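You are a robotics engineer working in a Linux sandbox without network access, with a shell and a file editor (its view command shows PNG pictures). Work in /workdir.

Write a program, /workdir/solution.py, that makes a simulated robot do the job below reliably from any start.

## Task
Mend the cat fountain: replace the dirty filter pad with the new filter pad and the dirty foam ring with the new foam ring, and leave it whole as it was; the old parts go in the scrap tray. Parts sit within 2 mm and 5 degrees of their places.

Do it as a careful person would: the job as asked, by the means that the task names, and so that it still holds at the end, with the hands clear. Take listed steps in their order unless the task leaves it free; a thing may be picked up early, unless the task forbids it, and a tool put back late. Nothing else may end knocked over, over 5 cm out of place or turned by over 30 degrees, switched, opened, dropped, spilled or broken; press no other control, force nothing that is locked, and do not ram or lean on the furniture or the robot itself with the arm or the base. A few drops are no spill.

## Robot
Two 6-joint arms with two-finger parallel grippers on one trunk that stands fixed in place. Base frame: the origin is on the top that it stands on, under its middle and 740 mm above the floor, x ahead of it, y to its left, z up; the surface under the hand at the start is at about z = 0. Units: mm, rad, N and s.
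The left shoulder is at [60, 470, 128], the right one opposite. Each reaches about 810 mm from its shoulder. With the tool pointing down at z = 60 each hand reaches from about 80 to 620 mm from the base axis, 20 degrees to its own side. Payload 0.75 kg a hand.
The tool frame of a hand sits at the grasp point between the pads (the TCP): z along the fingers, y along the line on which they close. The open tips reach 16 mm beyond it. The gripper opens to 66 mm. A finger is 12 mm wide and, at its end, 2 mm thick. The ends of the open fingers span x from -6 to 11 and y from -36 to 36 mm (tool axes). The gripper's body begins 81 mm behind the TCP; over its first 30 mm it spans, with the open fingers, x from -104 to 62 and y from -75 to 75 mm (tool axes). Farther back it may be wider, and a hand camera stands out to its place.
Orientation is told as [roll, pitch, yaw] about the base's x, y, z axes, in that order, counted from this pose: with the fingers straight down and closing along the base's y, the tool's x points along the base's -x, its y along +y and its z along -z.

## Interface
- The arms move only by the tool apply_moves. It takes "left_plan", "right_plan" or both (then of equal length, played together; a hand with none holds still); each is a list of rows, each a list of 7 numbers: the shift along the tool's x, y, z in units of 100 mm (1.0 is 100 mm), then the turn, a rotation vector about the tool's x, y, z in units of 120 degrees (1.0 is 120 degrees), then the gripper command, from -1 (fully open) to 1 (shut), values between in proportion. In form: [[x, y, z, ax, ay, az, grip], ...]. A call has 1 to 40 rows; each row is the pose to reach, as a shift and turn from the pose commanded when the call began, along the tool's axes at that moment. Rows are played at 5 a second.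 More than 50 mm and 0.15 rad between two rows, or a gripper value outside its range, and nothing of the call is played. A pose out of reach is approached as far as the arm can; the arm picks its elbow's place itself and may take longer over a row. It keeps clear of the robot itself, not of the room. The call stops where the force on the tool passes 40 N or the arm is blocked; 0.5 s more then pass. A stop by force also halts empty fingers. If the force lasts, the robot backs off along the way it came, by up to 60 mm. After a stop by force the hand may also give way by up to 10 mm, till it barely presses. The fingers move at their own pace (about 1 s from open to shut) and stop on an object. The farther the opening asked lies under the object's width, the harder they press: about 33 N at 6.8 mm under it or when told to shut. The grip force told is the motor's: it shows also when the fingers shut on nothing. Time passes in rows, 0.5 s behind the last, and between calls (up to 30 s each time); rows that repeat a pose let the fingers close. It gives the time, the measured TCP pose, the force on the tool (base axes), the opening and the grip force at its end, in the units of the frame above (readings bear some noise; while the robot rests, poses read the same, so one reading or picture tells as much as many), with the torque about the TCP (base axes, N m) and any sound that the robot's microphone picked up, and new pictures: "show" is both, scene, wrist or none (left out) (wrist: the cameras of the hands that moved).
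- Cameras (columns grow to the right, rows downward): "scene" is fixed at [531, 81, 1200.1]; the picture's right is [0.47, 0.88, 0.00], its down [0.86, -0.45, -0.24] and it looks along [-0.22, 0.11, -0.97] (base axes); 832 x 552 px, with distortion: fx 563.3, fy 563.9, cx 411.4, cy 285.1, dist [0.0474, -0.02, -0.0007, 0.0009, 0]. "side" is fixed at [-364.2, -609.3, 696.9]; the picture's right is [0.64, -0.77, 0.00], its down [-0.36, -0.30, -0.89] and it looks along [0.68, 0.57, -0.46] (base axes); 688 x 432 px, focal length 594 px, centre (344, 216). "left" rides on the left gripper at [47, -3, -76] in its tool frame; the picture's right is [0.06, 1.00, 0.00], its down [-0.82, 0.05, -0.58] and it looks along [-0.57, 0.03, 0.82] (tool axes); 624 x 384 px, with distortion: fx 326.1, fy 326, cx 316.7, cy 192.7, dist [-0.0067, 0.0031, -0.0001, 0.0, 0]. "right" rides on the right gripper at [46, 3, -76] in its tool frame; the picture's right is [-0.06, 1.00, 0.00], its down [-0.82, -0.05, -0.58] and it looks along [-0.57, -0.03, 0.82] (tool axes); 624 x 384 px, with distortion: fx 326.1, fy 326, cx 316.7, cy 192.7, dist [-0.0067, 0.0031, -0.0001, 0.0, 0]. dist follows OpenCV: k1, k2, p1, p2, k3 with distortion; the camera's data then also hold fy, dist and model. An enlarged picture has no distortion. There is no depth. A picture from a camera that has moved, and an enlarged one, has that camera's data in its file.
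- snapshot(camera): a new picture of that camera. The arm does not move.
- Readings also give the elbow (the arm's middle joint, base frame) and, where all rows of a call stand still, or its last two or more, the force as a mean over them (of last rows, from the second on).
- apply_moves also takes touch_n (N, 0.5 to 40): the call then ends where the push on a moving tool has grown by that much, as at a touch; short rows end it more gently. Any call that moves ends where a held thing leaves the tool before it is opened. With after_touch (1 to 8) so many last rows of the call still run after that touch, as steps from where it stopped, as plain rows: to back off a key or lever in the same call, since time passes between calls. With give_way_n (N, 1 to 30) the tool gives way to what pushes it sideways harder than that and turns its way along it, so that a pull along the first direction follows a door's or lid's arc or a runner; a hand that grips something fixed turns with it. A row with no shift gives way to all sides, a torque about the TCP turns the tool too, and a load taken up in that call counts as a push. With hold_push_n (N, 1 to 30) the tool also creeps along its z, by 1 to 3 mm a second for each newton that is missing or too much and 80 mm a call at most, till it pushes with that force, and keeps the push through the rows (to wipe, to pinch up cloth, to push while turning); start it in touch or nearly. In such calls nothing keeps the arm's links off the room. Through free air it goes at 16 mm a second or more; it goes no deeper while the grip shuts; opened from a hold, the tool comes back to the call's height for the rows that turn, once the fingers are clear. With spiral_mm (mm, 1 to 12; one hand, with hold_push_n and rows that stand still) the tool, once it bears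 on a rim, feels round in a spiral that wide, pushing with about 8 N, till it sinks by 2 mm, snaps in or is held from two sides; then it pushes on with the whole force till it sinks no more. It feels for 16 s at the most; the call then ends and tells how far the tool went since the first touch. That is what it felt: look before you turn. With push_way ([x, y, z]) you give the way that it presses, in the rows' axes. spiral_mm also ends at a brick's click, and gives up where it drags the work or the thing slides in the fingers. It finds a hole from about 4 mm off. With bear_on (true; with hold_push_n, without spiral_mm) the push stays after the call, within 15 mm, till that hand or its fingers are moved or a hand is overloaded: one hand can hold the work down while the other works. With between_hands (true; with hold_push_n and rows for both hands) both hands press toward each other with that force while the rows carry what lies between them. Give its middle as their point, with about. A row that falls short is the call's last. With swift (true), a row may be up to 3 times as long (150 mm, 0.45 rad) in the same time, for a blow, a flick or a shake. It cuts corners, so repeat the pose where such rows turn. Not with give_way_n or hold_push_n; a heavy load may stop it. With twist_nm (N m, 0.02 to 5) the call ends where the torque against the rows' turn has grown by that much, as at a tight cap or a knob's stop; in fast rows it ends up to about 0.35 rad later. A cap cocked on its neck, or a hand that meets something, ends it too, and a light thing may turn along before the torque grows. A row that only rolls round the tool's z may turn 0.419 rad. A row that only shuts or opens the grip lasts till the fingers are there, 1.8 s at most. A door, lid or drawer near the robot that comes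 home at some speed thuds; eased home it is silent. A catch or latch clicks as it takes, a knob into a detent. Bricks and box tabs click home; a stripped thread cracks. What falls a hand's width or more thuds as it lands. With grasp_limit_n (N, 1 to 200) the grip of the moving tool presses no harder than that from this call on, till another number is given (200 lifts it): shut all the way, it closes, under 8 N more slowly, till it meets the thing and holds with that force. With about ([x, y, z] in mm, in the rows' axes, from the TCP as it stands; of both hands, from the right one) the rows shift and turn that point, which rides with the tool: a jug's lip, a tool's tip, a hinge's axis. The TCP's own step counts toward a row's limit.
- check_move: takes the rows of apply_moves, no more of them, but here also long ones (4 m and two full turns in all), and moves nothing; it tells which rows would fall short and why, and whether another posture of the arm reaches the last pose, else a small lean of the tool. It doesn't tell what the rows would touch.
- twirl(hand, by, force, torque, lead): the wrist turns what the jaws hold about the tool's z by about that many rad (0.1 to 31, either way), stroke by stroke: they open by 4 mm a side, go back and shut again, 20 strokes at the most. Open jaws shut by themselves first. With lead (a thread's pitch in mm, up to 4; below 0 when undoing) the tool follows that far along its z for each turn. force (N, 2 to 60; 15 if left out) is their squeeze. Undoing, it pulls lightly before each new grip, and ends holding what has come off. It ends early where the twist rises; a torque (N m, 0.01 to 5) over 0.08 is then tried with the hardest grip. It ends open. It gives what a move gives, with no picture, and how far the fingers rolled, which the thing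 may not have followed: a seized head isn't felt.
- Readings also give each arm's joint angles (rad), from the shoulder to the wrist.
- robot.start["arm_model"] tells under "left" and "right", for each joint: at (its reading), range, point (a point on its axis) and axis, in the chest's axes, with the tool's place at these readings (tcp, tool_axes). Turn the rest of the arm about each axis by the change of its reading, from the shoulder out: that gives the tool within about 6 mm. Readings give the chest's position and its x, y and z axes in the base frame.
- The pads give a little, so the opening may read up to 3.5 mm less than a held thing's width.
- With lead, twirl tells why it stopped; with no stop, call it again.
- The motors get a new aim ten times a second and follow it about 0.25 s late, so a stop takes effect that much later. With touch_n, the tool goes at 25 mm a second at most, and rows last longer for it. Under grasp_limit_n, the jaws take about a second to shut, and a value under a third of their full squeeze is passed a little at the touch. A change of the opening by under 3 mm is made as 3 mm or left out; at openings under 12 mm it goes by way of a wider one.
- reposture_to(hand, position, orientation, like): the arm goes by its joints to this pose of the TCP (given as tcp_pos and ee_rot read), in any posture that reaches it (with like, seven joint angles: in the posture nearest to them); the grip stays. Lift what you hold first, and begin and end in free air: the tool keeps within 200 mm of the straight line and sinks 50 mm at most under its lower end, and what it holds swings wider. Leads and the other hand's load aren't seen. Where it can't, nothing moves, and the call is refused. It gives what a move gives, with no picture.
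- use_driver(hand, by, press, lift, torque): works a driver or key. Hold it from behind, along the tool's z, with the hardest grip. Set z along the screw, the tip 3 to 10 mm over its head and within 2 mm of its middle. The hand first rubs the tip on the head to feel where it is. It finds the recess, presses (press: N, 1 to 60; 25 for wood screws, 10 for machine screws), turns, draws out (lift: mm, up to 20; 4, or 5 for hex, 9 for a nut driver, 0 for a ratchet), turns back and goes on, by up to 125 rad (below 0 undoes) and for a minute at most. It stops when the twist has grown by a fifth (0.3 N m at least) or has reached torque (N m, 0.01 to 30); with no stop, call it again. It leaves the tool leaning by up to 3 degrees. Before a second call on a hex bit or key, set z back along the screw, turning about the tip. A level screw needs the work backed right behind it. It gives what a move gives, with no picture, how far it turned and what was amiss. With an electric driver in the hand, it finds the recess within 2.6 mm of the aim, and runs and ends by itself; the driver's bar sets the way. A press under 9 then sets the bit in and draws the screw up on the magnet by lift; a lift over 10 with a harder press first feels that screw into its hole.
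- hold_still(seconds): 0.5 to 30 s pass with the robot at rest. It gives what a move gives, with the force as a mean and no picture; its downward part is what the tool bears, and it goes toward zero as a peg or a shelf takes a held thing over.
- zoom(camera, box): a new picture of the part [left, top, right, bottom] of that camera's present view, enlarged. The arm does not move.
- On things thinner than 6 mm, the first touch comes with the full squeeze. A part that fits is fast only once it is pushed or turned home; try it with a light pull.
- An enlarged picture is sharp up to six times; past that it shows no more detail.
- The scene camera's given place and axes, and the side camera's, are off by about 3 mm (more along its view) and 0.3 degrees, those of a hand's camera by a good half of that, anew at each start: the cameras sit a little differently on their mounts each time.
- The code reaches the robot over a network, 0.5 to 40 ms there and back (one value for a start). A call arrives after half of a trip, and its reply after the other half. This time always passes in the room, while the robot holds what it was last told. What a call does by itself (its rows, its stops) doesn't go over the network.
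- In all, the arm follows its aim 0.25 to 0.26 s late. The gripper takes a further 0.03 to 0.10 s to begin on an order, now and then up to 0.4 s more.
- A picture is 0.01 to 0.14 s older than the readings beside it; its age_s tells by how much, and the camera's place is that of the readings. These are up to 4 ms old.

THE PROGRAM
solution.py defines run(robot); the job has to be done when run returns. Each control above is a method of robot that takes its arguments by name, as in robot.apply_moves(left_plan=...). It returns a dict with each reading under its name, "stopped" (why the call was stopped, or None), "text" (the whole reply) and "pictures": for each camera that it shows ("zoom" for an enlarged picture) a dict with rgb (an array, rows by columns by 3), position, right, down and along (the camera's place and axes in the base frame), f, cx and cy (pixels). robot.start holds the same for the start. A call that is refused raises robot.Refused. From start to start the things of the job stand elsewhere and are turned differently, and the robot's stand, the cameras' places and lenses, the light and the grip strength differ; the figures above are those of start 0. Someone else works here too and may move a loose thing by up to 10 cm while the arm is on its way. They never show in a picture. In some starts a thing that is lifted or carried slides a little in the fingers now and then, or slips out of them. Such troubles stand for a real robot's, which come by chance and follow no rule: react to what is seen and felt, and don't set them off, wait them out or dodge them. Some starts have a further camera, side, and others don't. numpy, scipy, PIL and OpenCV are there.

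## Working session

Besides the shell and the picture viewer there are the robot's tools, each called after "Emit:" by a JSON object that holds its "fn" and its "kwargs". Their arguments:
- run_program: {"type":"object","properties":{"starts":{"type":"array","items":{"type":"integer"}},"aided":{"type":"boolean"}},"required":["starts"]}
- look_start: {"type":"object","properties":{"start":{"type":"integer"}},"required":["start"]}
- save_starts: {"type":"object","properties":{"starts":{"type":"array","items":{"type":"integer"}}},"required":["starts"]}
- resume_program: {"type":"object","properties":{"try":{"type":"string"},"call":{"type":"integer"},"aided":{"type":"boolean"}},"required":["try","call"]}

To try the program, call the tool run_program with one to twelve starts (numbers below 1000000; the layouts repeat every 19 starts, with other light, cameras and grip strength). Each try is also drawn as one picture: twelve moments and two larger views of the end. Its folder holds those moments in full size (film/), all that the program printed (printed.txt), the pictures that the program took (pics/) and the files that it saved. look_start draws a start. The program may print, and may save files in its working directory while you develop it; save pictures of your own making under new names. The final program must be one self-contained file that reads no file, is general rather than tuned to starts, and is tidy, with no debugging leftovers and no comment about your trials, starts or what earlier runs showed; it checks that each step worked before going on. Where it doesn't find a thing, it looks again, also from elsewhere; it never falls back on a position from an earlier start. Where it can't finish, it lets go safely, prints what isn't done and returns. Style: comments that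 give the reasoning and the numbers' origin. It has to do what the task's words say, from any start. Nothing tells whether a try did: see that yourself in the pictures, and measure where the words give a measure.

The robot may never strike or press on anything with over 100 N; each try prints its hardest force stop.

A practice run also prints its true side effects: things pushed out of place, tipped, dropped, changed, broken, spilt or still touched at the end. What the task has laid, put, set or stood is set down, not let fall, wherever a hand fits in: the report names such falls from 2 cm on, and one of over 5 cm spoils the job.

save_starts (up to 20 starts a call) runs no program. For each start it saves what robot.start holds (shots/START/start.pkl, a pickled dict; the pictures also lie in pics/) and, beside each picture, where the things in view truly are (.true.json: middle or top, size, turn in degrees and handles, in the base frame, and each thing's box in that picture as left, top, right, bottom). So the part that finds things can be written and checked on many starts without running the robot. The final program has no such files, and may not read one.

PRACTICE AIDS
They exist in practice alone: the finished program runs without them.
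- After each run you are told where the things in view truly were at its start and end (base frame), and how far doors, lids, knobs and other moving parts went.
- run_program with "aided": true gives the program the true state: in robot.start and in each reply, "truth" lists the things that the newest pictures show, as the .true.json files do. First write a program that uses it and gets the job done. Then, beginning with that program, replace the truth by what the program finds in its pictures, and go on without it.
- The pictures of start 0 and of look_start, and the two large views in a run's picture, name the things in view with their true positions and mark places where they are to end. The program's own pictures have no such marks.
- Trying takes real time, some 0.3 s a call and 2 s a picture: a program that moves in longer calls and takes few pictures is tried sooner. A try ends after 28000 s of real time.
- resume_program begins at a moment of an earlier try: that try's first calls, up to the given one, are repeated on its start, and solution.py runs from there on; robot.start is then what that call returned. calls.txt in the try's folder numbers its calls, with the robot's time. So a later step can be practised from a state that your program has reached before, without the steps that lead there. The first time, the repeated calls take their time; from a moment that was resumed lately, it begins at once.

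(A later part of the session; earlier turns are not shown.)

Emit:
{"fn": "run_program", "kwargs": {"starts": [325670,5085,5010,5055,5048,5003,5070,5034,5091,5021,5023,5089], "aided": true}}

```text
start 325670: the program ran to its end; ended at 1056 s after 787 calls; force stops 0; side effects: none; picture: runs/050_start325670/film.png
truly, at the start (base frame, mm): cat fountain bowl middle [183.0, 144.0, 69.0], turned -117.0 degrees; foam ring middle [345.0, 196.0, 13.0], turned 13.0 degrees; filter pad middle [379.0, 436.0, 11.0], turned 136.0 degrees; steel dome middle [183.0, 144.0, 98.0], turned -117.0 degrees; flower spout middle [183.0, 144.0, 139.0], turned -117.0 degrees; scrap tray top [440.0, -120.0, 4.0], turned -90.0 degrees; leaflet middle [604.0, 230.0, 133.0], turned -90.0 degrees
truly, at the end (base frame, mm): cat fountain bowl middle [183.0, 144.0, 69.0], turned -117.0 degrees; foam ring middle [183.0, 144.0, 30.0], turned 40.0 degrees; filter pad middle [184.0, 142.0, 78.0], turned 63.0 degrees; steel dome middle [184.0, 143.0, 98.0], turned -118.0 degrees; flower spout middle [184.0, 143.0, 139.0], turned -117.0 degrees; dirty filter pad middle [441.0, -160.0, 15.0], turned -163.0 degrees; dirty foam ring middle [440.0, -49.0, 17.0], turned -101.0 degrees; scrap tray top [440.0, -120.0, 4.0], turned -90.0 degrees
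The fountain is mended.
calls 787 time 1055 cpu 49

start 5085: the program ran to its end; ended at 1058 s after 781 calls; force stops 0; side effects: none; picture: runs/050_start5085/film.png
truly, at the start (base frame, mm): cat fountain bowl middle [111.0, 142.0, 69.0], turned -90.0 degrees; foam ring middle [296.0, 122.0, 13.0], turned 169.0 degrees; filter pad middle [225.0, 388.0, 11.0], turned -109.0 degrees; steel dome middle [111.0, 142.0, 98.0], turned -90.0 degrees; flower spout middle [111.0, 142.0, 139.0], turned -90.0 degrees; scrap tray top [340.0, -120.0, 4.0], turned -90.0 degrees; leaflet middle [486.0, 259.0, 133.0], turned -91.0 degrees
truly, at the end (base frame, mm): cat fountain bowl middle [111.0, 142.0, 69.0], turned -90.0 degrees; foam ring middle [110.0, 142.0, 30.0], turned -155.0 degrees; filter pad middle [110.0, 142.0, 78.0], turned -150.0 degrees; steel dome middle [111.0, 142.0, 98.0], turned -98.0 degrees; flower spout middle [110.0, 142.0, 139.0], turned -89.0 degrees; dirty filter pad middle [339.0, -161.0, 15.0], turned -131.0 degrees; dirty foam ring middle [341.0, -52.0, 17.0], turned -72.0 degrees; scrap tray top [340.0, -120.0, 4.0], turned -90.0 degrees
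The fountain is mended.
calls 781 time 1057 cpu 44

start 5010: the program ran to its end; ended at 999 s after 732 calls; force stops 0; side effects: none; picture: runs/050_start5010/film.png
truly, at the start (base frame, mm): cat fountain bowl middle [194.0, 215.0, 69.0], turned -79.0 degrees; foam ring middle [444.0, 179.0, 13.0], turned -128.0 degrees; filter pad middle [344.0, 414.0, 11.0], turned 89.0 degrees; steel dome middle [194.0, 215.0, 98.0], turned -79.0 degrees; flower spout middle [194.0, 215.0, 139.0], turned -79.0 degrees; scrap tray top [440.0, -120.0, 4.0], turned -90.0 degrees; leaflet middle [597.0, 257.0, 133.0], turned -90.0 degrees
truly, at the end (base frame, mm): cat fountain bowl middle [194.0, 215.0, 69.0], turned -79.0 degrees; foam ring middle [194.0, 214.0, 30.0], turned -167.0 degrees; filter pad middle [194.0, 215.0, 78.0], turned 41.0 degrees; steel dome middle [194.0, 215.0, 98.0], turned -84.0 degrees; flower spout middle [193.0, 215.0, 139.0], turned -79.0 degrees; dirty filter pad middle [443.0, -164.0, 15.0], turned -132.0 degrees; dirty foam ring middle [443.0, -50.0, 17.0], turned -70.0 degrees; scrap tray top [440.0, -120.0, 4.0], turned -90.0 degrees
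The fountain is mended.
calls 732 time 998 cpu 45

start 5055: the program ran to its end; ended at 1029 s after 754 calls; force stops 0; side effects: none; picture: runs/050_start5055/film.png
truly, at the start (base frame, mm): cat fountain bowl middle [246.0, 139.0, 69.0], turned -74.0 degrees; foam ring middle [229.0, 302.0, 13.0], turned -84.0 degrees; filter pad middle [264.0, 505.0, 11.0], turned 73.0 degrees; steel dome middle [246.0, 139.0, 98.0], turned -74.0 degrees; flower spout middle [246.0, 139.0, 139.0], turned -74.0 degrees; scrap tray top [440.0, -120.0, 4.0], turned -90.0 degrees; leaflet middle [576.0, 281.0, 133.0], turned -96.0 degrees
truly, at the end (base frame, mm): cat fountain bowl middle [246.0, 139.0, 69.0], turned -74.0 degrees; foam ring middle [246.0, 138.0, 30.0], turned -101.0 degrees; filter pad middle [246.0, 139.0, 78.0], turned -14.0 degrees; steel dome middle [246.0, 139.0, 98.0], turned -83.0 degrees; flower spout middle [246.0, 139.0, 139.0], turned -74.0 degrees; dirty filter pad middle [440.0, -160.0, 15.0], turned -129.0 degrees; dirty foam ring middle [441.0, -51.0, 17.0], turned -67.0 degrees; scrap tray top [440.0, -120.0, 4.0], turned -90.0 degrees
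The fountain is mended.
calls 754 time 1028 cpu 44

start 5048: the program ran to its end; ended at 984 s after 724 calls; force stops 0; side effects: none; picture: runs/050_start5048/film.png
truly, at the start (base frame, mm): cat fountain bowl middle [194.0, 215.0, 69.0], turned -79.0 degrees; foam ring middle [444.0, 179.0, 13.0], turned -128.0 degrees; filter pad middle [344.0, 414.0, 11.0], turned 89.0 degrees; steel dome middle [194.0, 215.0, 98.0], turned -79.0 degrees; flower spout middle [194.0, 215.0, 139.0], turned -79.0 degrees; scrap tray top [440.0, -120.0, 4.0], turned -90.0 degrees; leaflet middle [597.0, 257.0, 133.0], turned -90.0 degrees
truly, at the end (base frame, mm): cat fountain bowl middle [194.0, 215.0, 69.0], turned -79.0 degrees; foam ring middle [194.0, 215.0, 30.0], turned -153.0 degrees; filter pad middle [194.0, 215.0, 78.0], turned 41.0 degrees; steel dome middle [194.0, 215.0, 98.0], turned -85.0 degrees; flower spout middle [194.0, 215.0, 139.0], turned -79.0 degrees; dirty filter pad middle [439.0, -162.0, 15.0], turned -133.0 degrees; dirty foam ring middle [444.0, -51.0, 17.0], turned -70.0 degrees; scrap tray top [440.0, -120.0, 4.0], turned -90.0 degrees
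The fountain is mended.
calls 724 time 983 cpu 46

start 5003: the program ran to its end; ended at 1017 s after 771 calls; force stops 0; side effects: none; picture: runs/050_start5003/film.png
truly, at the start (base frame, mm): cat fountain bowl middle [228.0, 254.0, 69.0], turned -104.0 degrees; foam ring middle [393.0, 370.0, 13.0], turned 172.0 degrees; filter pad middle [403.0, 569.0, 11.0], turned 24.0 degrees; steel dome middle [228.0, 254.0, 98.0], turned -104.0 degrees; flower spout middle [228.0, 254.0, 139.0], turned -104.0 degrees; scrap tray top [440.0, -120.0, 4.0], turned -90.0 degrees; leaflet middle [604.0, 230.0, 133.0], turned -90.0 degrees
truly, at the end (base frame, mm): cat fountain bowl middle [228.0, 254.0, 69.0], turned -104.0 degrees; foam ring middle [228.0, 255.0, 30.0], turned 157.0 degrees; filter pad middle [228.0, 255.0, 78.0], turned -44.0 degrees; steel dome middle [228.0, 254.0, 98.0], turned -104.0 degrees; flower spout middle [228.0, 255.0, 139.0], turned -105.0 degrees; dirty filter pad middle [439.0, -164.0, 15.0], turned -166.0 degrees; dirty foam ring middle [440.0, -49.0, 17.0], turned -105.0 degrees; scrap tray top [440.0, -120.0, 4.0], turned -90.0 degrees
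The fountain is mended.
calls 771 time 1017 cpu 46

start 5070: the program ran to its end; ended at 1069 s after 803 calls; force stops 0; side effects: none; picture: runs/050_start5070/film.png
truly, at the start (base frame, mm): cat fountain bowl middle [185.0, 147.0, 69.0], turned -128.0 degrees; foam ring middle [340.0, 348.0, 13.0], turned 113.0 degrees; filter pad middle [401.0, 580.0, 11.0], turned 166.0 degrees; steel dome middle [185.0, 147.0, 98.0], turned -128.0 degrees; flower spout middle [185.0, 147.0, 139.0], turned -128.0 degrees; scrap tray top [440.0, -120.0, 4.0], turned -90.0 degrees; leaflet middle [604.0, 230.0, 133.0], turned -90.0 degrees
truly, at the end (base frame, mm): cat fountain bowl middle [185.0, 147.0, 69.0], turned -128.0 degrees; foam ring middle [185.0, 147.0, 30.0], turned 33.0 degrees; filter pad middle [185.0, 147.0, 78.0], turned 52.0 degrees; steel dome middle [185.0, 147.0, 98.0], turned -130.0 degrees; flower spout middle [185.0, 147.0, 139.0], turned -128.0 degrees; dirty filter pad middle [440.0, -159.0, 15.0], turned -175.0 degrees; dirty foam ring middle [440.0, -44.0, 17.0], turned -112.0 degrees; scrap tray top [440.0, -120.0, 4.0], turned -90.0 degrees
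The fountain is mended.
calls 803 time 1069 cpu 47

start 5034: the program ran to its end; ended at 1003 s after 733 calls; force stops 0; side effects: none; picture: runs/050_start5034/film.png
truly, at the start (base frame, mm): cat fountain bowl middle [212.0, 194.0, 69.0], turned -102.0 degrees; foam ring middle [362.0, 80.0, 13.0], turned -180.0 degrees; filter pad middle [294.0, 459.0, 11.0], turned 114.0 degrees; steel dome middle [212.0, 194.0, 98.0], turned -102.0 degrees; flower spout middle [212.0, 194.0, 139.0], turned -102.0 degrees; scrap tray top [440.0, -120.0, 4.0], turned -90.0 degrees; leaflet middle [597.0, 246.0, 133.0], turned -89.0 degrees
truly, at the end (base frame, mm): cat fountain bowl middle [212.0, 194.0, 69.0], turned -102.0 degrees; foam ring middle [213.0, 193.0, 30.0], turned -106.0 degrees; filter pad middle [212.0, 194.0, 78.0], turned 78.0 degrees; steel dome middle [212.0, 194.0, 98.0], turned -102.0 degrees; flower spout middle [212.0, 194.0, 139.0], turned -102.0 degrees; dirty filter pad middle [440.0, -161.0, 15.0], turned -155.0 degrees; dirty foam ring middle [440.0, -49.0, 17.0], turned -95.0 degrees; scrap tray top [440.0, -120.0, 4.0], turned -90.0 degrees
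The fountain is mended.
calls 733 time 1002 cpu 48

start 5091: the program ran to its end; ended at 988 s after 746 calls; force stops 0; side effects: none; picture: runs/050_start5091/film.png
truly, at the start (base frame, mm): cat fountain bowl middle [212.0, 194.0, 69.0], turned -102.0 degrees; foam ring middle [362.0, 80.0, 13.0], turned -180.0 degrees; filter pad middle [294.0, 459.0, 11.0], turned 114.0 degrees; steel dome middle [212.0, 194.0, 98.0], turned -102.0 degrees; flower spout middle [212.0, 194.0, 139.0], turned -102.0 degrees; scrap tray top [440.0, -120.0, 4.0], turned -90.0 degrees; leaflet middle [597.0, 246.0, 133.0], turned -89.0 degrees
truly, at the end (base frame, mm): cat fountain bowl middle [212.0, 194.0, 69.0], turned -102.0 degrees; foam ring middle [212.0, 193.0, 30.0], turned -106.0 degrees; filter pad middle [212.0, 194.0, 78.0], turned 78.0 degrees; steel dome middle [212.0, 194.0, 98.0], turned -102.0 degrees; flower spout middle [212.0, 194.0, 139.0], turned -102.0 degrees; dirty filter pad middle [440.0, -160.0, 15.0], turned -155.0 degrees; dirty foam ring middle [440.0, -50.0, 17.0], turned -95.0 degrees; scrap tray top [440.0, -120.0, 4.0], turned -90.0 degrees
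The fountain is mended.
calls 746 time 988 cpu 47

start 5021: the program ran to its end; ended at 965 s after 732 calls; force stops 0; side effects: none; picture: runs/050_start5021/film.png
truly, at the start (base frame, mm): cat fountain bowl middle [249.0, 202.0, 69.0], turned -130.0 degrees; foam ring middle [427.0, 264.0, 13.0], turned -77.0 degrees; filter pad middle [362.0, 538.0, 11.0], turned -56.0 degrees; steel dome middle [249.0, 202.0, 98.0], turned -130.0 degrees; flower spout middle [249.0, 202.0, 139.0], turned -130.0 degrees; scrap tray top [440.0, -120.0, 4.0], turned -90.0 degrees; leaflet middle [597.0, 242.0, 133.0], turned -92.0 degrees
truly, at the end (base frame, mm): cat fountain bowl middle [249.0, 202.0, 69.0], turned -130.0 degrees; foam ring middle [249.0, 201.0, 30.0], turned -66.0 degrees; filter pad middle [250.0, 202.0, 78.0], turned -130.0 degrees; steel dome middle [249.0, 202.0, 98.0], turned -122.0 degrees; flower spout middle [249.0, 202.0, 139.0], turned -130.0 degrees; dirty filter pad middle [440.0, -160.0, 15.0], turned 171.0 degrees; dirty foam ring middle [441.0, -50.0, 17.0], turned -129.0 degrees; scrap tray top [440.0, -120.0, 4.0], turned -90.0 degrees
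The fountain is mended.
calls 732 time 964 cpu 39

start 5023: the program ran to its end; ended at 1055 s after 788 calls; force stops 0; side effects: none; picture: runs/050_start5023/film.png
truly, at the start (base frame, mm): cat fountain bowl middle [319.0, 123.0, 69.0], turned -95.0 degrees; foam ring middle [400.0, 486.0, 13.0], turned 118.0 degrees; filter pad middle [224.0, 337.0, 11.0], turned -122.0 degrees; steel dome middle [319.0, 123.0, 98.0], turned -95.0 degrees; flower spout middle [319.0, 123.0, 139.0], turned -95.0 degrees; scrap tray top [440.0, -120.0, 4.0], turned -90.0 degrees; leaflet middle [582.0, 256.0, 133.0], turned -95.0 degrees
truly, at the end (base frame, mm): cat fountain bowl middle [319.0, 123.0, 69.0], turned -95.0 degrees; foam ring middle [318.0, 123.0, 30.0], turned 62.0 degrees; filter pad middle [319.0, 123.0, 78.0], turned -155.0 degrees; steel dome middle [319.0, 122.0, 98.0], turned -92.0 degrees; flower spout middle [319.0, 122.0, 139.0], turned -94.0 degrees; dirty filter pad middle [442.0, -160.0, 15.0], turned -155.0 degrees; dirty foam ring middle [441.0, -52.0, 17.0], turned -97.0 degrees; scrap tray top [440.0, -120.0, 4.0], turned -90.0 degrees
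The fountain is mended.
calls 788 time 1055 cpu 43

start 5089: the program ran to its end; ended at 1126 s after 835 calls; force stops 0; side effects: none; picture: runs/050_start5089/film.png
truly, at the start (base frame, mm): cat fountain bowl middle [185.0, 147.0, 69.0], turned -128.0 degrees; foam ring middle [340.0, 348.0, 13.0], turned 113.0 degrees; filter pad middle [401.0, 580.0, 11.0], turned 166.0 degrees; steel dome middle [185.0, 147.0, 98.0], turned -128.0 degrees; flower spout middle [185.0, 147.0, 139.0], turned -128.0 degrees; scrap tray top [440.0, -120.0, 4.0], turned -90.0 degrees; leaflet middle [604.0, 230.0, 133.0], turned -90.0 degrees
truly, at the end (base frame, mm): cat fountain bowl middle [185.0, 147.0, 69.0], turned -128.0 degrees; foam ring middle [185.0, 146.0, 30.0], turned 36.0 degrees; filter pad middle [185.0, 147.0, 78.0], turned 52.0 degrees; steel dome middle [185.0, 146.0, 98.0], turned -137.0 degrees; flower spout middle [185.0, 146.0, 139.0], turned -128.0 degrees; dirty filter pad middle [441.0, -161.0, 15.0], turned -176.0 degrees; dirty foam ring middle [440.0, -50.0, 17.0], turned -107.0 degrees; scrap tray top [440.0, -120.0, 4.0], turned -90.0 degrees
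The fountain is mended.
calls 835 time 1125 cpu 55
```

```bash
cd /workdir && cat dev/centre.py; python3 dev/centre.py 050 2>&1 | head -60; dev/ev 050 6
```

```text
import re,sys,glob,numpy as np
np.set_printoptions(precision=1,suppress=True,floatmode='fixed',sign=' ')
for d in sorted(glob.glob(f'/workdir/runs/{sys.argv[1]}*')):
    out=[];place=None
    for l in open(d+'/log.txt'):
        m=re.search(r'add True.*place\[([^\]]+)\]',l)
        if m: place=np.array(m.group(1).split(),float)
        m=re.search(r'GAUGE.*\] <\[([^\]]+)\] tilt([0-9.]+)',l)
        if m:
            p=np.array(m.group(1).split(),float); out.append(f'{p[2]:.0f}:{p[:2]-place}')
    print(d.split('/')[-1],*out)
050_start325670 74:[-0.6  0.5] 74:[-0.6  0.5] 74:[-0.6  0.4] 74:[-0.7  0.5] 16:[-0.6  0.6] 12:[ 0.1  0.2] 64:[-0.5 -0.2] 67:[ 0.4 -1.2] 74:[ 0.0 -0.0] 122:[-0.6  0.0]
050_start5003 16:[-0.5  0.6] 12:[ 0.2  0.1] 64:[ 0.1 -0.1] 67:[ 0.1  0.9] 74:[ 0.0  0.0] 122:[ 0.2  0.5]
050_start5010 16:[-0.4 -0.2] 12:[ 0.5  0.6] 64:[ 0.4  0.3] 68:[-0.3  0.2] 74:[ 0.0  0.0] 122:[-0.3 -0.0]
050_start5021 17:[-1.2 -0.6] 11:[-0.7 -0.8] 64:[-0.0 -0.2] 67:[ 0.6  0.6] 74:[-0.0  0.0] 122:[-0.2 -0.1]
050_start5023 16:[-1.2 -0.1] 12:[-0.2 -0.1] 64:[-0.1 -0.1] -0:[-0.1  2.3] -0:[-0.1  2.3] 68:[ 0.3  0.1] 74:[ 0.0  0.0] 122:[ 0.2  0.2]
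050_start5034 16:[ 0.2 -0.0] 12:[-0.0  0.5] 64:[ 0.2  0.0] 67:[ 0.1  0.1] 74:[-0.0 -0.1] 122:[ 0.2  0.1]
050_start5048 17:[-1.0  0.7] 12:[-0.3  0.1] 64:[ 0.2  0.1] 68:[ 0.0  0.5] 74:[ 0.0 -0.0] 122:[-0.3 -0.4]
050_start5055 17:[-1.0 -0.5] 12:[ 0.5 -0.1] 64:[ 0.0  0.6] 68:[-0.7 -0.2] 74:[-0.1 -0.0] 122:[ 0.1 -0.3]
050_start5070 16:[-0.7  0.1] 11:[-0.2 -0.3] 64:[ 0.0  0.2] 68:[ 0.1  0.2] 74:[ 0.0  0.0] 122:[ 0.2  0.2]
050_start5085 17:[-0.9  0.3] 12:[-0.1  0.2] 64:[-0.0  0.2] 67:[-0.3  0.2] -0:[-1.2 -2.9] -0:[-1.3 -2.9] 74:[ 0.0 -0.1] 122:[-0.4  0.2]
050_start5089 74:[-1.0  0.4] 74:[-1.0  0.4] 17:[-0.2 -0.7] 11:[-0.5 -0.6] 5:[ 56.4 -41.0] 5:[ 56.4 -41.0] 5:[ 56.4 -41.0] 5:[ 56.4 -41.0] 5:[ 56.4 -41.0] 5:[ 56.4 -41.0] 64:[-0.1  0.3] 67:[ 0.2 -0.1] 74:[-0.0  0.0] 122:[ 0.3  0.6]
050_start5091 17:[-0.4 -0.5] 11:[ 0.3 -0.2] 64:[ 0.0  0.1] 68:[-0.5  0.5] 74:[ 0.0 -0.1] 122:[-0.5  0.5]
== 050_start325670 calls 787 time 1055 cpu 49
120 STOPPED stopped in row 8 (left hand): the held thing left the tool
120 !! along Setback the left arm was stopped: stopped in row 8 (left hand): the held thing left the tool
125 !! check_grip Setback the steel dome has slipped out
163 TRUTH steel dome [182. 144. 98.] -118.0 -> [184. 145. 98.] -118.0 tilt 0
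== 050_start5003 calls 771 time 1017 cpu 46
212 TRUTH dirty filter pad [169. 2. 11.] -128.0 -> [200. 84. 11.] -128.0 tilt 0
213 !! pick Setback the dirty filter pad is no longer there
434 TRUTH foam ring [393. 370. 13.] 172.0 -> [395. 371. 13.] 173.0 tilt 0
== 050_start5010 calls 732 time 998 cpu 45
== 050_start5021 calls 732 time 964 cpu 39
== 050_start5023 calls 788 time 1055 cpu 43
598 STOPPED stopped in row 7 (left hand): the held thing left the tool
598 !! along Setback the left arm was stopped: stopped in row 7 (left hand): the held thing left the tool
603 !! check_grip Setback the new filter pad has slipped out
== 050_start5034 calls 733 time 1002 cpu 48
== 050_start5048 calls 724 time 983 cpu 46
== 050_start5055 calls 754 time 1028 cpu 44
536 TRUTH filter holder [432. 605. 17.] 7.0 -> [431. 607. 17.] 7.0 tilt 0
== 050_start5070 calls 803 time 1069 cpu 47
413 TRUTH pump cage [268. 294. 25.] -102.0 -> [254. 357. 25.] -103.0 tilt 0
440 !! review Setback the pump cage does not show in its place
544 TRUTH pump cage [254. 357. 25.] -103.0 -> [254. 357. 25.] -108.0 tilt 0
== 050_start5085 calls 781 time 1057 cpu 44
649 STOPPED stopped in row 6 (left hand): the held thing left the tool
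649 !! along Setback the left arm was stopped: stopped in row 6 (left hand): the held thing left the tool
654 !! check_grip Setback the steel dome has slipped out
== 050_start5089 calls 835 time 1125 cpu 55
122 STOPPED stopped in row 10 (left hand): the held thing left the tool
122 !! along Setback the left arm was stopped: stopped in row 10 (left hand): the held thing left the tool
127 !! check_grip Setback the steel dome has slipped out
588 STOPPED stopped in row 9 (left hand): the held thing left the tool
588 !! along Setback the left arm was stopped: stopped in row 9 (left hand): the held thing left the tool
593 !! check_grip Setback the filter holder has slipped out
== 050_start5091 calls 746 time 988 cpu 47
```

```bash
cd /workdir && cat src/60_job.py
```

```text
# ---------------------------------------------------------------- the job

GAZE = np.array([-0.42, 0.0, 0.907])    # in tool axes: a line of sight of the hand's camera that misses the fingers
TWISTS = np.arange(-90, 91, 10) * DEG   # of the hand against the arm's own plane
SPARE = 22.0                            # the fingers open by this much more than a part's width
LOOSE = 60.0                            # higher than any loose part, wherever someone may have put it
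REACH = 600.0                           # from the shoulder, with the fingers down and room to go up


class Job:
    def __init__(self, robot):
        self.link = Link(robot)
        self.arms = self.left, self.right = Arm(self.link, "left"), Arm(self.link, "right")
        self.world = World(self.link, [arm.shoulder for arm in self.arms])
        self.table = self.world.table

    # ------------------------------------------------------------ moving through free air

    def routes(self, arm, goal):
        """Ways round the shoulder to the goal, 20 mm over all that stands there and no higher than that takes."""
        start, skin = arm.pose(), arm.skin(arm.reading("width"))
        for margin, pull in itertools.product((15, 5), (0, 60, 120, -60)):
            heights = np.maximum(self.world.heights(margin), LOOSE - 20)
            way = arm.arc(start, goal, pull)
            length = sum(way_length(way(t), way(t + 0.125)) for t in np.arange(8) / 8)
            poses = [way(t) for t in np.linspace(0, 1, int(length / 10) + 2)]
            z = np.array([pose.p[2] + max(0, 20 - self.table.clearance(pose.carry(skin), heights)) for pose in poses])
            steps = np.arange(len(z))
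            z = (z - 6 * np.abs(steps - steps[:, None])).max(1)                                 # gentle ramps
            z = np.minimum(np.maximum.accumulate(z), np.maximum.accumulate(z[::-1])[::-1])      # and one hump
            poses = [pose.raised(height - pose.p[2]) for pose, height in zip(poses, z)]
            if all(arm.reaches(pose) for pose in poses[3:]):
                yield poses + [goal]

    def travel(self, arm, goals, depth=0.0):
        """Goes to the first of these goals that it can get to and then go down from by depth. Gives its number."""
        arm.take_command(arm.aim)
        for number, goal in enumerate(goals):
            # The commands lead the hand by up to 12 mm, so that much more has to be allowed.
            lowest = goal.raised(-depth - 12).moved(-5 * heading(arm.bearing(goal.p)))
            for route in self.routes(arm, goal) if arm.reaches(goal) and arm.reaches(goal.raised(-depth)) else ():
                if arm.can_follow(route[-2:0:-max(4, len(route) // 20)][::-1] + [goal, lowest]):
                    arm.along(route, stride=25)
                    if way_length(arm.pose(), goal) > 20:
                        arm.take_command(arm.joints())
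                        raise Setback(f"the {arm.side} arm did not get there")
                    return number
        raise NoWay(f"the {arm.side} arm has no way there")

    def high_pose(self, arm, bearing):
        return Pose(arm.shoulder * [1, 1, 0] + 250 * heading(bearing) + 320 * UP, hand_axes(bearing))

    def rest(self, arm):
        """High up and out to its own side, where it hides little from the scene camera. From a tight corner, the hand
        first draws straight back."""
        goal = self.high_pose(arm, 45 * DEG if arm is self.left else 0)
        back = self.high_pose(arm, arm.bearing(arm.pose().p))
        if way_length(arm.pose(), goal) > 60 and self.travel(arm, [goal, back]):
            self.travel(arm, [goal])

    def viewpoints(self, arm, point, distance, twist=0.0, lean=0.0):
        """Free poses with this point before the hand's camera, beginning with those nearest to the wished one."""
        heights, skin = self.world.heights(10), arm.skin(FULL_OPENING)
        changes = itertools.product((0, 30, 60, 100), (0, 15, -15, 30, -30, 45), (0, 40, -40))
        for farther, more_lean, more_twist in sorted(changes, key=lambda change: np.abs(change) @ [1, 2, 1]):
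            axes = hand_axes(arm.bearing(point) + twist + more_twist * DEG, lean + more_lean * DEG)
            pose = Pose(point - axes @ (arm.mount.p + (distance + farther) * GAZE), axes)
            if self.table.clearance(pose.carry(skin), heights) > 25:
                yield pose

    # ------------------------------------------------------------ finding things

    def survey(self, arm):
        """Pictures from the hand, high over its side of the table."""
        for bearing in (1 if arm is self.left else -1) * np.array([70, 25, -20, -55]) * DEG:
            with contextlib.suppress(NoWay):
                self.travel(arm, [self.high_pose(arm, bearing)])
            view = arm.look()
            self.table.take_in(view)
            yield view
        self.rest(arm)

    def views(self):
        """All the table: from the scene camera with the arms out of its way, and then from the hands."""
        for arm in self.arms:
            self.rest(arm)
        yield self.world.scene()
        for arm in self.arms:
            yield from self.survey(arm)

    def find(self, thing):
        return any(self.world.discover(view, thing) for view in self.views())

    def locate(self, arm, thing, twist=0.0, lean=0.0):
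        """Goes to see the thing from the hand, and gives that picture. Someone may have moved it."""
        world = self.world
        whole = world.bowl if thing in world.stack else thing
        for attempt, more in enumerate((0, 0, 30, -30)):
            shown = world.top() if whole is world.bowl else thing
            point = shown.pose.at(shown.shape.height / 2)
            if whole is world.bowl:
                point[2] = np.clip(point[2], 70, 110)
            self.travel(arm, self.viewpoints(arm, point, 130 + 1.1 * whole.shape.radius, twist + more * DEG, lean))
            view = arm.look()
            if world.sight(arm, thing, 20, view):
                return view
            if attempt == 0 and not world.discover(view, whole):
                self.find(whole)
        if thing in world.parts:
            world.lose(thing, thing.pose)
        raise Setback(f"the {thing.name} is not to be seen")

    def review(self):
        """Before the hand goes down on a place that it cannot see: is everything still where it was?"""
        scene = self.world.scene()
        for thing in list(self.world.missing(scene)):
            old = thing.pose
            if self.world.discover(scene, thing) or self.find(thing):
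                thing.blends_in = apart(thing.pose.p, old.p) < 8
            elif thing in self.world.parts:
                self.world.lose(thing, old)
            raise Setback(f"the {thing.name} does not show in its place")

    def sites(self, part):
        """Where a fallen part may lie, as (middle, radius): where something new shows on the table, or else on the
        fountain or in the tray, below where it was lost."""
        lost, tried = part.lost_at.p, []
        for view in self.views():
            for site in sorted(self.table.strangers(view, self.world.things()), key=lambda site: apart(site, lost))[:3]:
                if apart(site, lost) < 400 and all(apart(site, other) > 50 for other in tried):
                    tried.append(site)
                    yield site, 30 + 0.7 * part.shape.radius
            if view.joints is None:
                yield lost, 130

    def trace(self, part):
        """Finds a fallen part. Each site is looked at from three sides."""
        for site, radius in self.sites(part):
            far = apart(site, self.left.shoulder) > REACH and len(self.right.calibration.records) > 2
            arm, views = self.right if far else self.left, []
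            self.rest(self.other(arm))
            arm.set_fingers(FULL_OPENING)
            for twist in (0, 60 * DEG, -60 * DEG):
                with contextlib.suppress(NoWay):
                    self.travel(arm, self.viewpoints(arm, np.r_[site[:2], 30], 150 + radius, twist))
                    views.append(arm.look())
            if len(views) > 1 and self.world.trace(views, part, site, radius):
                return
        raise DeadEnd(f"the {part.name} fell and is nowhere to be seen")

    def calibrate(self, arm, thing, views):
        for twist, lean in views:
            self.locate(arm, thing, twist * DEG, lean * DEG)

    def prepare(self):
        world, left = self.world, self.left
        for arm in self.arms:
            arm.find_fingers()
            self.rest(arm)
        scene = world.scene()
        for thing in (world.bowl, world.tray, world.new_pad, world.new_ring):
            if not (thing.pose or world.discover(scene, thing) or self.find(thing)):
                raise DeadEnd(f"the {thing.name} is nowhere to be seen")
        self.calibrate(left, world.bowl, [(0, 0), (45, 15), (-45, 15), (0, -10)])
        for part in (world.new_ring, world.new_pad):
            self.calibrate(left, part, [(-40, 15), (40, 0)])
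        list(self.survey(left))

    # ------------------------------------------------------------ gripping

    def other(self, arm):
        return self.right if arm is self.left else self.left

    def lower(self, arm, goal, up=UP):
        """Straight down to the goal, in steps that are short at first and at the end, where something may be met.
        Gives the height at which the hand was held up, or 0."""
        top = height = max((arm.pose().p - goal.p) @ up, 1)
        pushes = []
        while height > 0:
            height = max(height - np.clip(min((top - height) / 2, height - 2), 4, 15), 0)
            arm.line(goal.moved(height * up), stride=6, trust=0.3 if height > 3 else 0)
            lag, push = (arm.pose().p - goal.p) @ up - height, arm.reading("force") @ up
            # Friction alone leaves the hand up to 3 mm high; a thing in the way adds 1.3 to 3 N for each mm.
            if lag > 6 or (lag > 3.5 and push > np.median(pushes or [5]) + 5):
                return height + lag
            pushes.append(push)
        return 0.0

    def grips(self, arm, part, onward):
        """The (yaw, lean) at which the hand can take the part, the best first: at the part's own lean, with room and
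        with little twist. onward gives the cost of going on with a grip. In the fountain, the part's own lean is the
        one that has room."""
        threaded, upright = part in self.world.stack, part.pose.tilt < 30 * DEG
        maps = [self.world.heights(margin, but=part) for margin in (0, 5, 20)]
        skin, bearing, costs = arm.skin(part.width + SPARE), arm.bearing(part.pose.p), {}
        leans = {part.lean} | (set() if threaded else set(np.arange(-60, 61, 10) * DEG))
        for twist, lean in itertools.product(TWISTS if upright else np.arange(-150, 151, 10) * DEG, leans):
            if part.notched and upright:
                twist += wrap(part.pose.yaw - bearing - twist, part.shape.period)
            grasp = part.grasp(bearing + twist, lean)
            grip, points = grasp.inverse() * part.pose, grasp.carry(skin)
            body = points[skin[:, 2] < -20]
            rooms = [np.inf if threaded else self.table.clearance(body, heights) for heights in maps]
            if points[:, 2].min() > 1 and rooms[0] > 3 and grasp.tilt > 118 * DEG and arm.reaches(grasp):
                # A twist by 1 rad costs 1. Anything is better than a near miss, and a twist better than a new grip.
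                crowding = np.clip(1 - np.array(rooms[1:]) / 15, 0, 1) @ [30, 2]
                slant = 0 if part.on_its_head() else math.pi - grasp.tilt
                askew = 12 * (lean != part.lean) * upright + 6 * (lean_of(grip) ** 2 + slant ** 2)
                costs[bearing + twist, lean] = twist ** 2 + crowding + askew + 20 * grasp.R[2, 1] ** 2 + onward(grip)
        return sorted(costs, key=costs.get)[:60]

    def pick(self, arm, part, onward=lambda grip: 0):
        world = self.world
        self.locate(arm, part)
        threaded = part in world.stack
        if threaded and part.home_yaw is None:
            part.home_yaw = part.pose.yaw
        part.pinch, part.width = part.foot_hold if part.on_its_head() else part.hold
        arm.set_fingers(part.width + SPARE)
        # The fingertips, 8 mm below the pinch, come in 20 mm over the top of the part or the tube.
        top = max(part.pose.carry(part.shape.skin)[:, 2].max(), TUBE_TOP if threaded else 0)
        hover = max(top + 28 - part.pose.at(part.pinch)[2], 35)
        grips = self.grips(arm, part, onward)
        grip = grips[self.travel(arm, [part.grasp(*grip).raised(hover) for grip in grips], hover)]
        # The fingers have 11 mm to spare a side: they come along the part's axis if that stands askew.
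        up = part.pose.R[:, 2] if part.pose.tilt < 40 * DEG else UP
        for height in (hover, 35) if hover > 60 else (hover,):
            if height < hover and self.lower(arm, part.grasp(*grip).moved(height * up), up):
                raise Setback(f"something is in the way to the {part.name}")
            if not world.sight(arm, part):
                raise Setback(f"the {part.name} is no longer there")
            arm.settle(part.grasp(*grip).moved(height * up))
        if self.lower(arm, part.grasp(*grip), up) > 4:
            raise Setback(f"the fingers did not get down beside the {part.name}")
        if not part.empty < arm.set_fingers(0, part.force) < part.width + 4:
            arm.set_fingers(part.width + SPARE)
            part.touched()
            raise Setback(f"the fingers did not close on the {part.name}")
        self.lift(arm, part, grip[0])

    def lift(self, arm, part, yaw):
        """Takes the gripped part off the table or off the tube."""
        world = self.world
        if part.shape is RING:
            part.pose = part.pose.spun(yaw - part.pose.yaw)         # so that it is squeezed along its y axis
        grip = arm.pose().inverse() * part.pose
        arm.grip = grip.moved([0, -grip.at(part.pinch)[1], 0])      # closing brings it to the middle
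        lifted = part.pose.raised(25)
        if part in world.stack:
            lifted = standing(world.bowl.pose.p, TUBE_TOP + 15, part.pose.yaw)
            world.stack.remove(part)
            world.bowl.touched()
        arm.held, part.pose = part, None
        part.touched()
        arm.line(lifted * arm.grip.inverse(), stride=8, trust=0)
        self.check_grip(arm)

    def check_grip(self, arm):
        """Measures how the part lies in the fingers. It may have slid, swung about the line between them, or gone."""
        part, view, tool = arm.held, arm.look(), arm.pose()
        shape, width = part.shape, arm.reading("width")
        if shape is RING:
            shape = Squeezed(RING, min(1, (width + 1.2) / part.width))      # the pads give by 1.2 mm
        model, best = Model([(shape, Pose())]), Sighting(None)
        for swing in np.array([0, 8, -8, 18, -18, 30, -30, 45, -45] if width > part.empty else []) * DEG:
            guess = tool * Pose(PINCH, turn_y(swing)) * arm.grip.moved(-PINCH)
            seen = search(view, model, guess, spread(2, 2, 2.9, 5), 8, depths=(0, 4), tries=2)
            best = max(best, seen, key=lambda one: one.merit)
            if best.share > 0.75:
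                break
        if is_found(best):
            arm.grip = tool.inverse() * best.pose
        elif arm.set_fingers(0, part.force) < part.empty:       # only fingers that shut on nothing open in the air
            arm.set_fingers(part.width + SPARE)
            arm.held = None
            self.world.lose(part, tool * arm.grip)
            raise Setback(f"the {part.name} has slipped out")

    def let_go(self, arm, place, rise):
        part = arm.held
        arm.set_fingers(part.width + SPARE)
        arm.held, part.pose = None, place
        arm.line(arm.pose().raised(rise), stride=10)

    def fetch(self, arm, part, onward=lambda grip: 0):
        """Gets the part into this hand. What lies too far or too awkwardly for it, the other one puts down between
        them."""
        other = self.other(arm)
        if arm.held is part:
            return
        if other.held is not part and part not in self.world.stack:
            reach = REACH if self.world.stands(part) else 0
            if apart(part.pose.p, arm.shoulder) > max(reach, apart(part.pose.p, other.shoulder)):
                self.take_over(other, part)
                self.pick(other, part)
        if other.held is part:
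            self.put_down(other, self.free_points(part, np.maximum(*(self.table.distances(either.shoulder)
                                                                     for either in self.arms))))
        self.take_over(arm, part)
        self.pick(arm, part, onward)

    def take_over(self, arm, part):
        """One arm works at a time. The right one is calibrated when it is first needed."""
        self.rest(self.other(arm))
        if len(arm.calibration.records) < 4:
            self.calibrate(arm, part, [(0, 0), (-45, 15), (30, 15)])
            self.locate(arm, self.world.tray)

    # ------------------------------------------------------------ putting down

    def places(self, arm, points, margin):
        """The held part standing at these points, turned so that the hand has room and twists least. After a fall it
        may be held so askew that it has to be tipped to keep the hand off the table. It then rights itself, or, if it
        was found on its head, topples onto its side; 12 mm of air let the hand turn it far enough for that."""
        heights, skin = self.world.heights(margin), arm.skin(arm.held.width + SPARE)
        body = skin[skin[:, 2] < -20]
        for tip in range(0, 120, 5):
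            lying = Pose(R=turn(arm.grip.R[1] * math.copysign(tip * DEG, lean_of(arm.grip))))
            lying = lying.raised(12 * (tip > 45) - lying.carry(arm.held.shape.skin)[:, 2].min())
            tool = lying * arm.grip.inverse()
            if tool.carry(body)[:, 2].min() > 13:
                break
        hand_yaw = Pose(R=tool.R @ TOOL_DOWN).yaw
        for point in points:
            turned = (standing(point, point[2], arm.bearing(point) + twist - hand_yaw)
                      for twist in sorted(TWISTS, key=abs))
            free = (place * lying for place in turned if arm.reaches((place * tool).raised(LOOSE))
                    and self.table.clearance((place * tool).carry(body), heights) > 12)
            yield from itertools.islice(free, 1)

    def put_down(self, arm, points, margin=20):
        """Stands the held part at the first of these points that the hand can serve, and sees where it stands."""
        part, places = arm.held, list(itertools.islice(self.places(arm, points, margin), 30))
        place = places[self.travel(arm, [place.raised(LOOSE) * arm.grip.inverse() for place in places], LOOSE)]
        self.review()
        self.check_grip(arm)
        if self.lower(arm, place.raised(-2) * arm.grip.inverse()) > 10:
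            self.table.block(place.p)
            raise Setback(f"something is in the way of the {part.name}")
        self.let_go(arm, standing(place.p, self.world.level(part, place.p), place.yaw), 45)
        if place.tilt > 45 * DEG:
            self.world.lose(part, place)
            raise Setback(f"the {part.name} has toppled onto its side")
        if not self.world.sight(arm, part):
            self.locate(arm, part)

    def free_points(self, part, costs):
        """Points on the table with room for the part, the cheapest first by this map of costs."""
        gap = self.table.room(self.world.things()) - part.shape.radius
        # A ring, or a part that will lie on its side, is taken up again by a leaning hand, whose body needs room too.
        wanted = 110 if part.lean or (part.pinch, part.width) != part.hold else 45
        costs = np.where(gap > 10, costs + 3 * np.maximum(0, wanted - gap), np.inf).ravel()
        return [self.table.points.reshape(-1, 3)[cell] for cell in np.argsort(costs)[:1500:5] if costs[cell] < np.inf]

    def park(self, part):
        """Near the fountain and at an easy reach, but not where the arms pass things to each other."""
        arm, table = self.left, self.table
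        if not self.world.stands(part):
            self.fetch(arm, part)
            costs = (0.2 * table.distances(self.world.bowl.pose.p)
                     + 2 * np.maximum(0, np.abs(table.distances(arm.shoulder) - 360) - 100)
                     + 3 * np.maximum(0, 90 + part.shape.radius - table.points[..., 1]))
            self.put_down(arm, self.free_points(part, costs))
        if not self.world.stands(part):
            raise Setback(f"the {part.name} does not stand")

    def tray_points(self, part):
        """The pad goes to the tray's right end, which leaves the left one, within the left arm's reach, to the ring."""
        world, tray = self.world, self.world.tray.pose
        if part is world.old_pad:
            spots = itertools.product((-40, -20, 0, 20, 40), (0,))
        else:
            spots = itertools.product((70, 82, -70, -82), (0, 20, -20, 40, -40))
        points = [tray.carry([math.copysign(1, tray.R[1, 0]) * along, across, TRAY_FLOOR]) for along, across in spots]
        return [point for point in points if all(apart(point, other.pose.p) > part.shape.radius + other.shape.radius + 6
                                                 for other in world.parts if other.pose)]

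    def scrap(self, part):
        left, right, world = self.left, self.right, self.world
        if part in world.stack:
            self.fetch(left, part)
        if left.held is part is world.old_ring:
            with contextlib.suppress(NoWay):
                self.put_down(left, self.tray_points(part), 5)
        if not world.is_scrapped(part):
            self.fetch(right, part)
            self.put_down(right, self.tray_points(part), 5)
        if not world.is_scrapped(part):
            raise Setback(f"the {part.name} is not inside the tray")

    # ------------------------------------------------------------ putting together

    def seat_for(self, part, grip):
        """The part's pose in the fountain, and the hand's twist there. A part goes back turned as it was; a new pad
        as the old one was, as far as its spokes tell; a new ring has no marks, so the hand chooses."""
        world = self.world
        centre = world.bowl.pose.p
        twist_at_zero = Pose(R=grip.R.T @ TOOL_DOWN).yaw - self.left.bearing(centre)
        home_yaw = (world.old_pad if part is world.new_pad else part).home_yaw
        if part is world.new_ring or home_yaw is None:
            twist = 0.0
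        elif part is world.new_pad:
            twist = wrap(home_yaw + twist_at_zero, part.shape.period)
        else:
            twist = wrap(home_yaw + twist_at_zero)
        return standing(centre, part.seat, twist - twist_at_zero), twist

    def install(self, part):
        arm, world = self.left, self.world
        if part in world.stack:
            self.inspect(part)
        if not world.sits(part):
            if arm.held and not (arm.has_measured(world.bowl) and part.goes_in(arm.grip)):
                self.park(part)             # to see the fountain with an empty hand, or to take a better grip
            if not arm.has_measured(world.bowl) and part not in world.stack:
                self.rest(self.right)
                self.locate(arm, world.bowl)
            self.fetch(arm, part, lambda grip: self.seat_for(part, grip)[1] ** 2)
            self.thread(part)
            self.inspect(part)
        if not world.sits(part):
            raise Setback(f"the {part.name} does not sit in its place")

    def inspect(self, part):
        views = [self.locate(self.left, part, twist * DEG) for twist in (55, -55)]
        self.world.gauge(self.left, part, views)

    def thread(self, part):
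        """Lowers the held part over the tube, down to its seat."""
        arm, world = self.left, self.world
        hover = TUBE_TOP + 12 - part.seat
        if part.goes_in(arm.grip):
            world.bowl.touched()            # whatever goes wrong from here on, the fountain is measured anew
            self.travel(arm, [self.seat_for(part, arm.grip)[0].raised(hover) * arm.grip.inverse()], hover)
            self.review()
            self.check_grip(arm)
        if not part.goes_in(arm.grip):
            raise Setback(f"the {part.name} lies badly in the fingers")
        seat = self.seat_for(part, arm.grip)[0]
        tool = seat * arm.grip.inverse()
        # The hand drifts by a millimetre or two as it goes down, so it is set right before each close fit.
        for gate in part.gates:
            if self.lower(arm, tool.raised(gate + 5 - part.seat)):
                raise Setback(f"the {part.name} jams on the tube")
            arm.settle(tool.raised(gate + 5 - part.seat), arm.grip.p)
        # Foam drags on the ring and the cage, so they are pushed home. The others are let go just over their seats,
        # as leaning on the stack can make the light pad skip sideways.
        gap = -2 if part in (world.new_ring, world.cage) else 1.3
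        self.lower(arm, tool.raised(gap))
        self.check_grip(arm)
        foot = arm.pose().carry(arm.grip.p)
        if foot[2] > part.seat + gap + 6:
            raise Setback(f"the {part.name} jams above its seat")
        if part in (world.holder, world.new_pad) and apart(foot, seat.p) < 4:       # their play adds up to over 2 mm
            arm.settle(seat.raised(gap) * arm.grip.inverse(), arm.grip.p)
        world.stack.append(part)
        self.let_go(arm, seat, max(TUBE_TOP + 28 - part.seat - part.pinch, 45))

    # ------------------------------------------------------------ when something goes wrong

    def rise(self, arm):
        """Straight up, until the hand and what it holds are over all that is near."""
        skin, heights, pose = arm.skin(arm.reading("width")), self.world.heights(5), arm.pose()
        height = min(20 - self.table.clearance(pose.carry(skin), np.maximum(heights, LOOSE - 20)), 160)
        if height > 3:
            arm.line(pose.raised(height), stride=8, trust=0)

    def recover(self, reason):
        """Gets the hands into free air and finds what has fallen."""
        for arm in self.arms:
            if arm.held:
                self.check_grip(arm)        # fingers that have lost their part may have shut on the tube
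            self.rise(arm)
            if arm.held:
                self.check_grip(arm)        # a part that was jammed may have stayed behind
            if isinstance(reason, NoWay):
                self.rest(arm)
        for part in self.world.parts:
            if part.lost_at is not None and part.pose is None:
                self.trace(part)
            part.lost_at = None

    def insist(self, step, *arguments):
        """Each step begins by seeing how things stand, so after a setback it is simply begun again."""
        reason = None
        for _ in range(10):
            try:
                if reason:
                    self.recover(reason)
                return step(*arguments)
            except Setback as setback:
                reason = setback
        raise DeadEnd(reason)

    # ------------------------------------------------------------ the whole

    def check_tray(self, part):
        """With the arms at rest, the scene camera has to show the part inside the tray."""
        for arm in self.arms:
            self.rest(arm)
        self.review()
        close = self.world.close_up(self.world.scene(), part.pose.p, part.shape.radius) if part.pose else None
        if close and not is_found(search(close, self.world.model(part), part.pose, spread(8, 3, 3), 15, spins=3)):
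            self.take_over(self.right, part)
            self.locate(self.right, part)
        self.scrap(part)

    def withdraw(self, arm):
        """Empties the hand and takes it away. With no way to a free spot, the part is set on whatever lies below."""
        if arm.held:
            with contextlib.suppress(NoWay):
                self.put_down(arm, self.free_points(arm.held, self.table.distances(arm.pose().p)))
        if arm.held:
            self.lower(arm, arm.pose().raised(-arm.pose().carry(arm.skin(FULL_OPENING))[:, 2].min()))
            self.let_go(arm, arm.pose() * arm.grip, LOOSE)
        self.rest(arm)

    def mend(self):
        world = self.world
        self.table.take_in(self.link.first_picture("scene"))
        self.insist(self.prepare)
        for part in world.stack[::-1]:
            self.insist(self.scrap if part.dirty else self.park, part)
        for part in world.mended:
            self.insist(self.install, part)
        for part in (world.old_pad, world.old_ring):
            self.insist(self.check_tray, part)

    def undone(self):
        world = self.world
        return ([f"the {part.name} is not in the scrap tray" for part in (world.old_pad, world.old_ring)
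                 if not world.is_scrapped(part)]
                + [f"the {part.name} is not in the fountain" for part in world.mended
                   if not (part.pose and world.sits(part))])


def run(robot):
    job = Job(robot)
    try:
        job.mend()
    except DeadEnd as reason:
        print(f"Cannot finish: {reason}.")
    for arm in job.arms:
        with contextlib.suppress(DeadEnd):
            job.insist(job.withdraw, arm)
    undone = job.undone()
    print("Not done: " + "; ".join(undone) + "." if undone else "The fountain is mended.")
```

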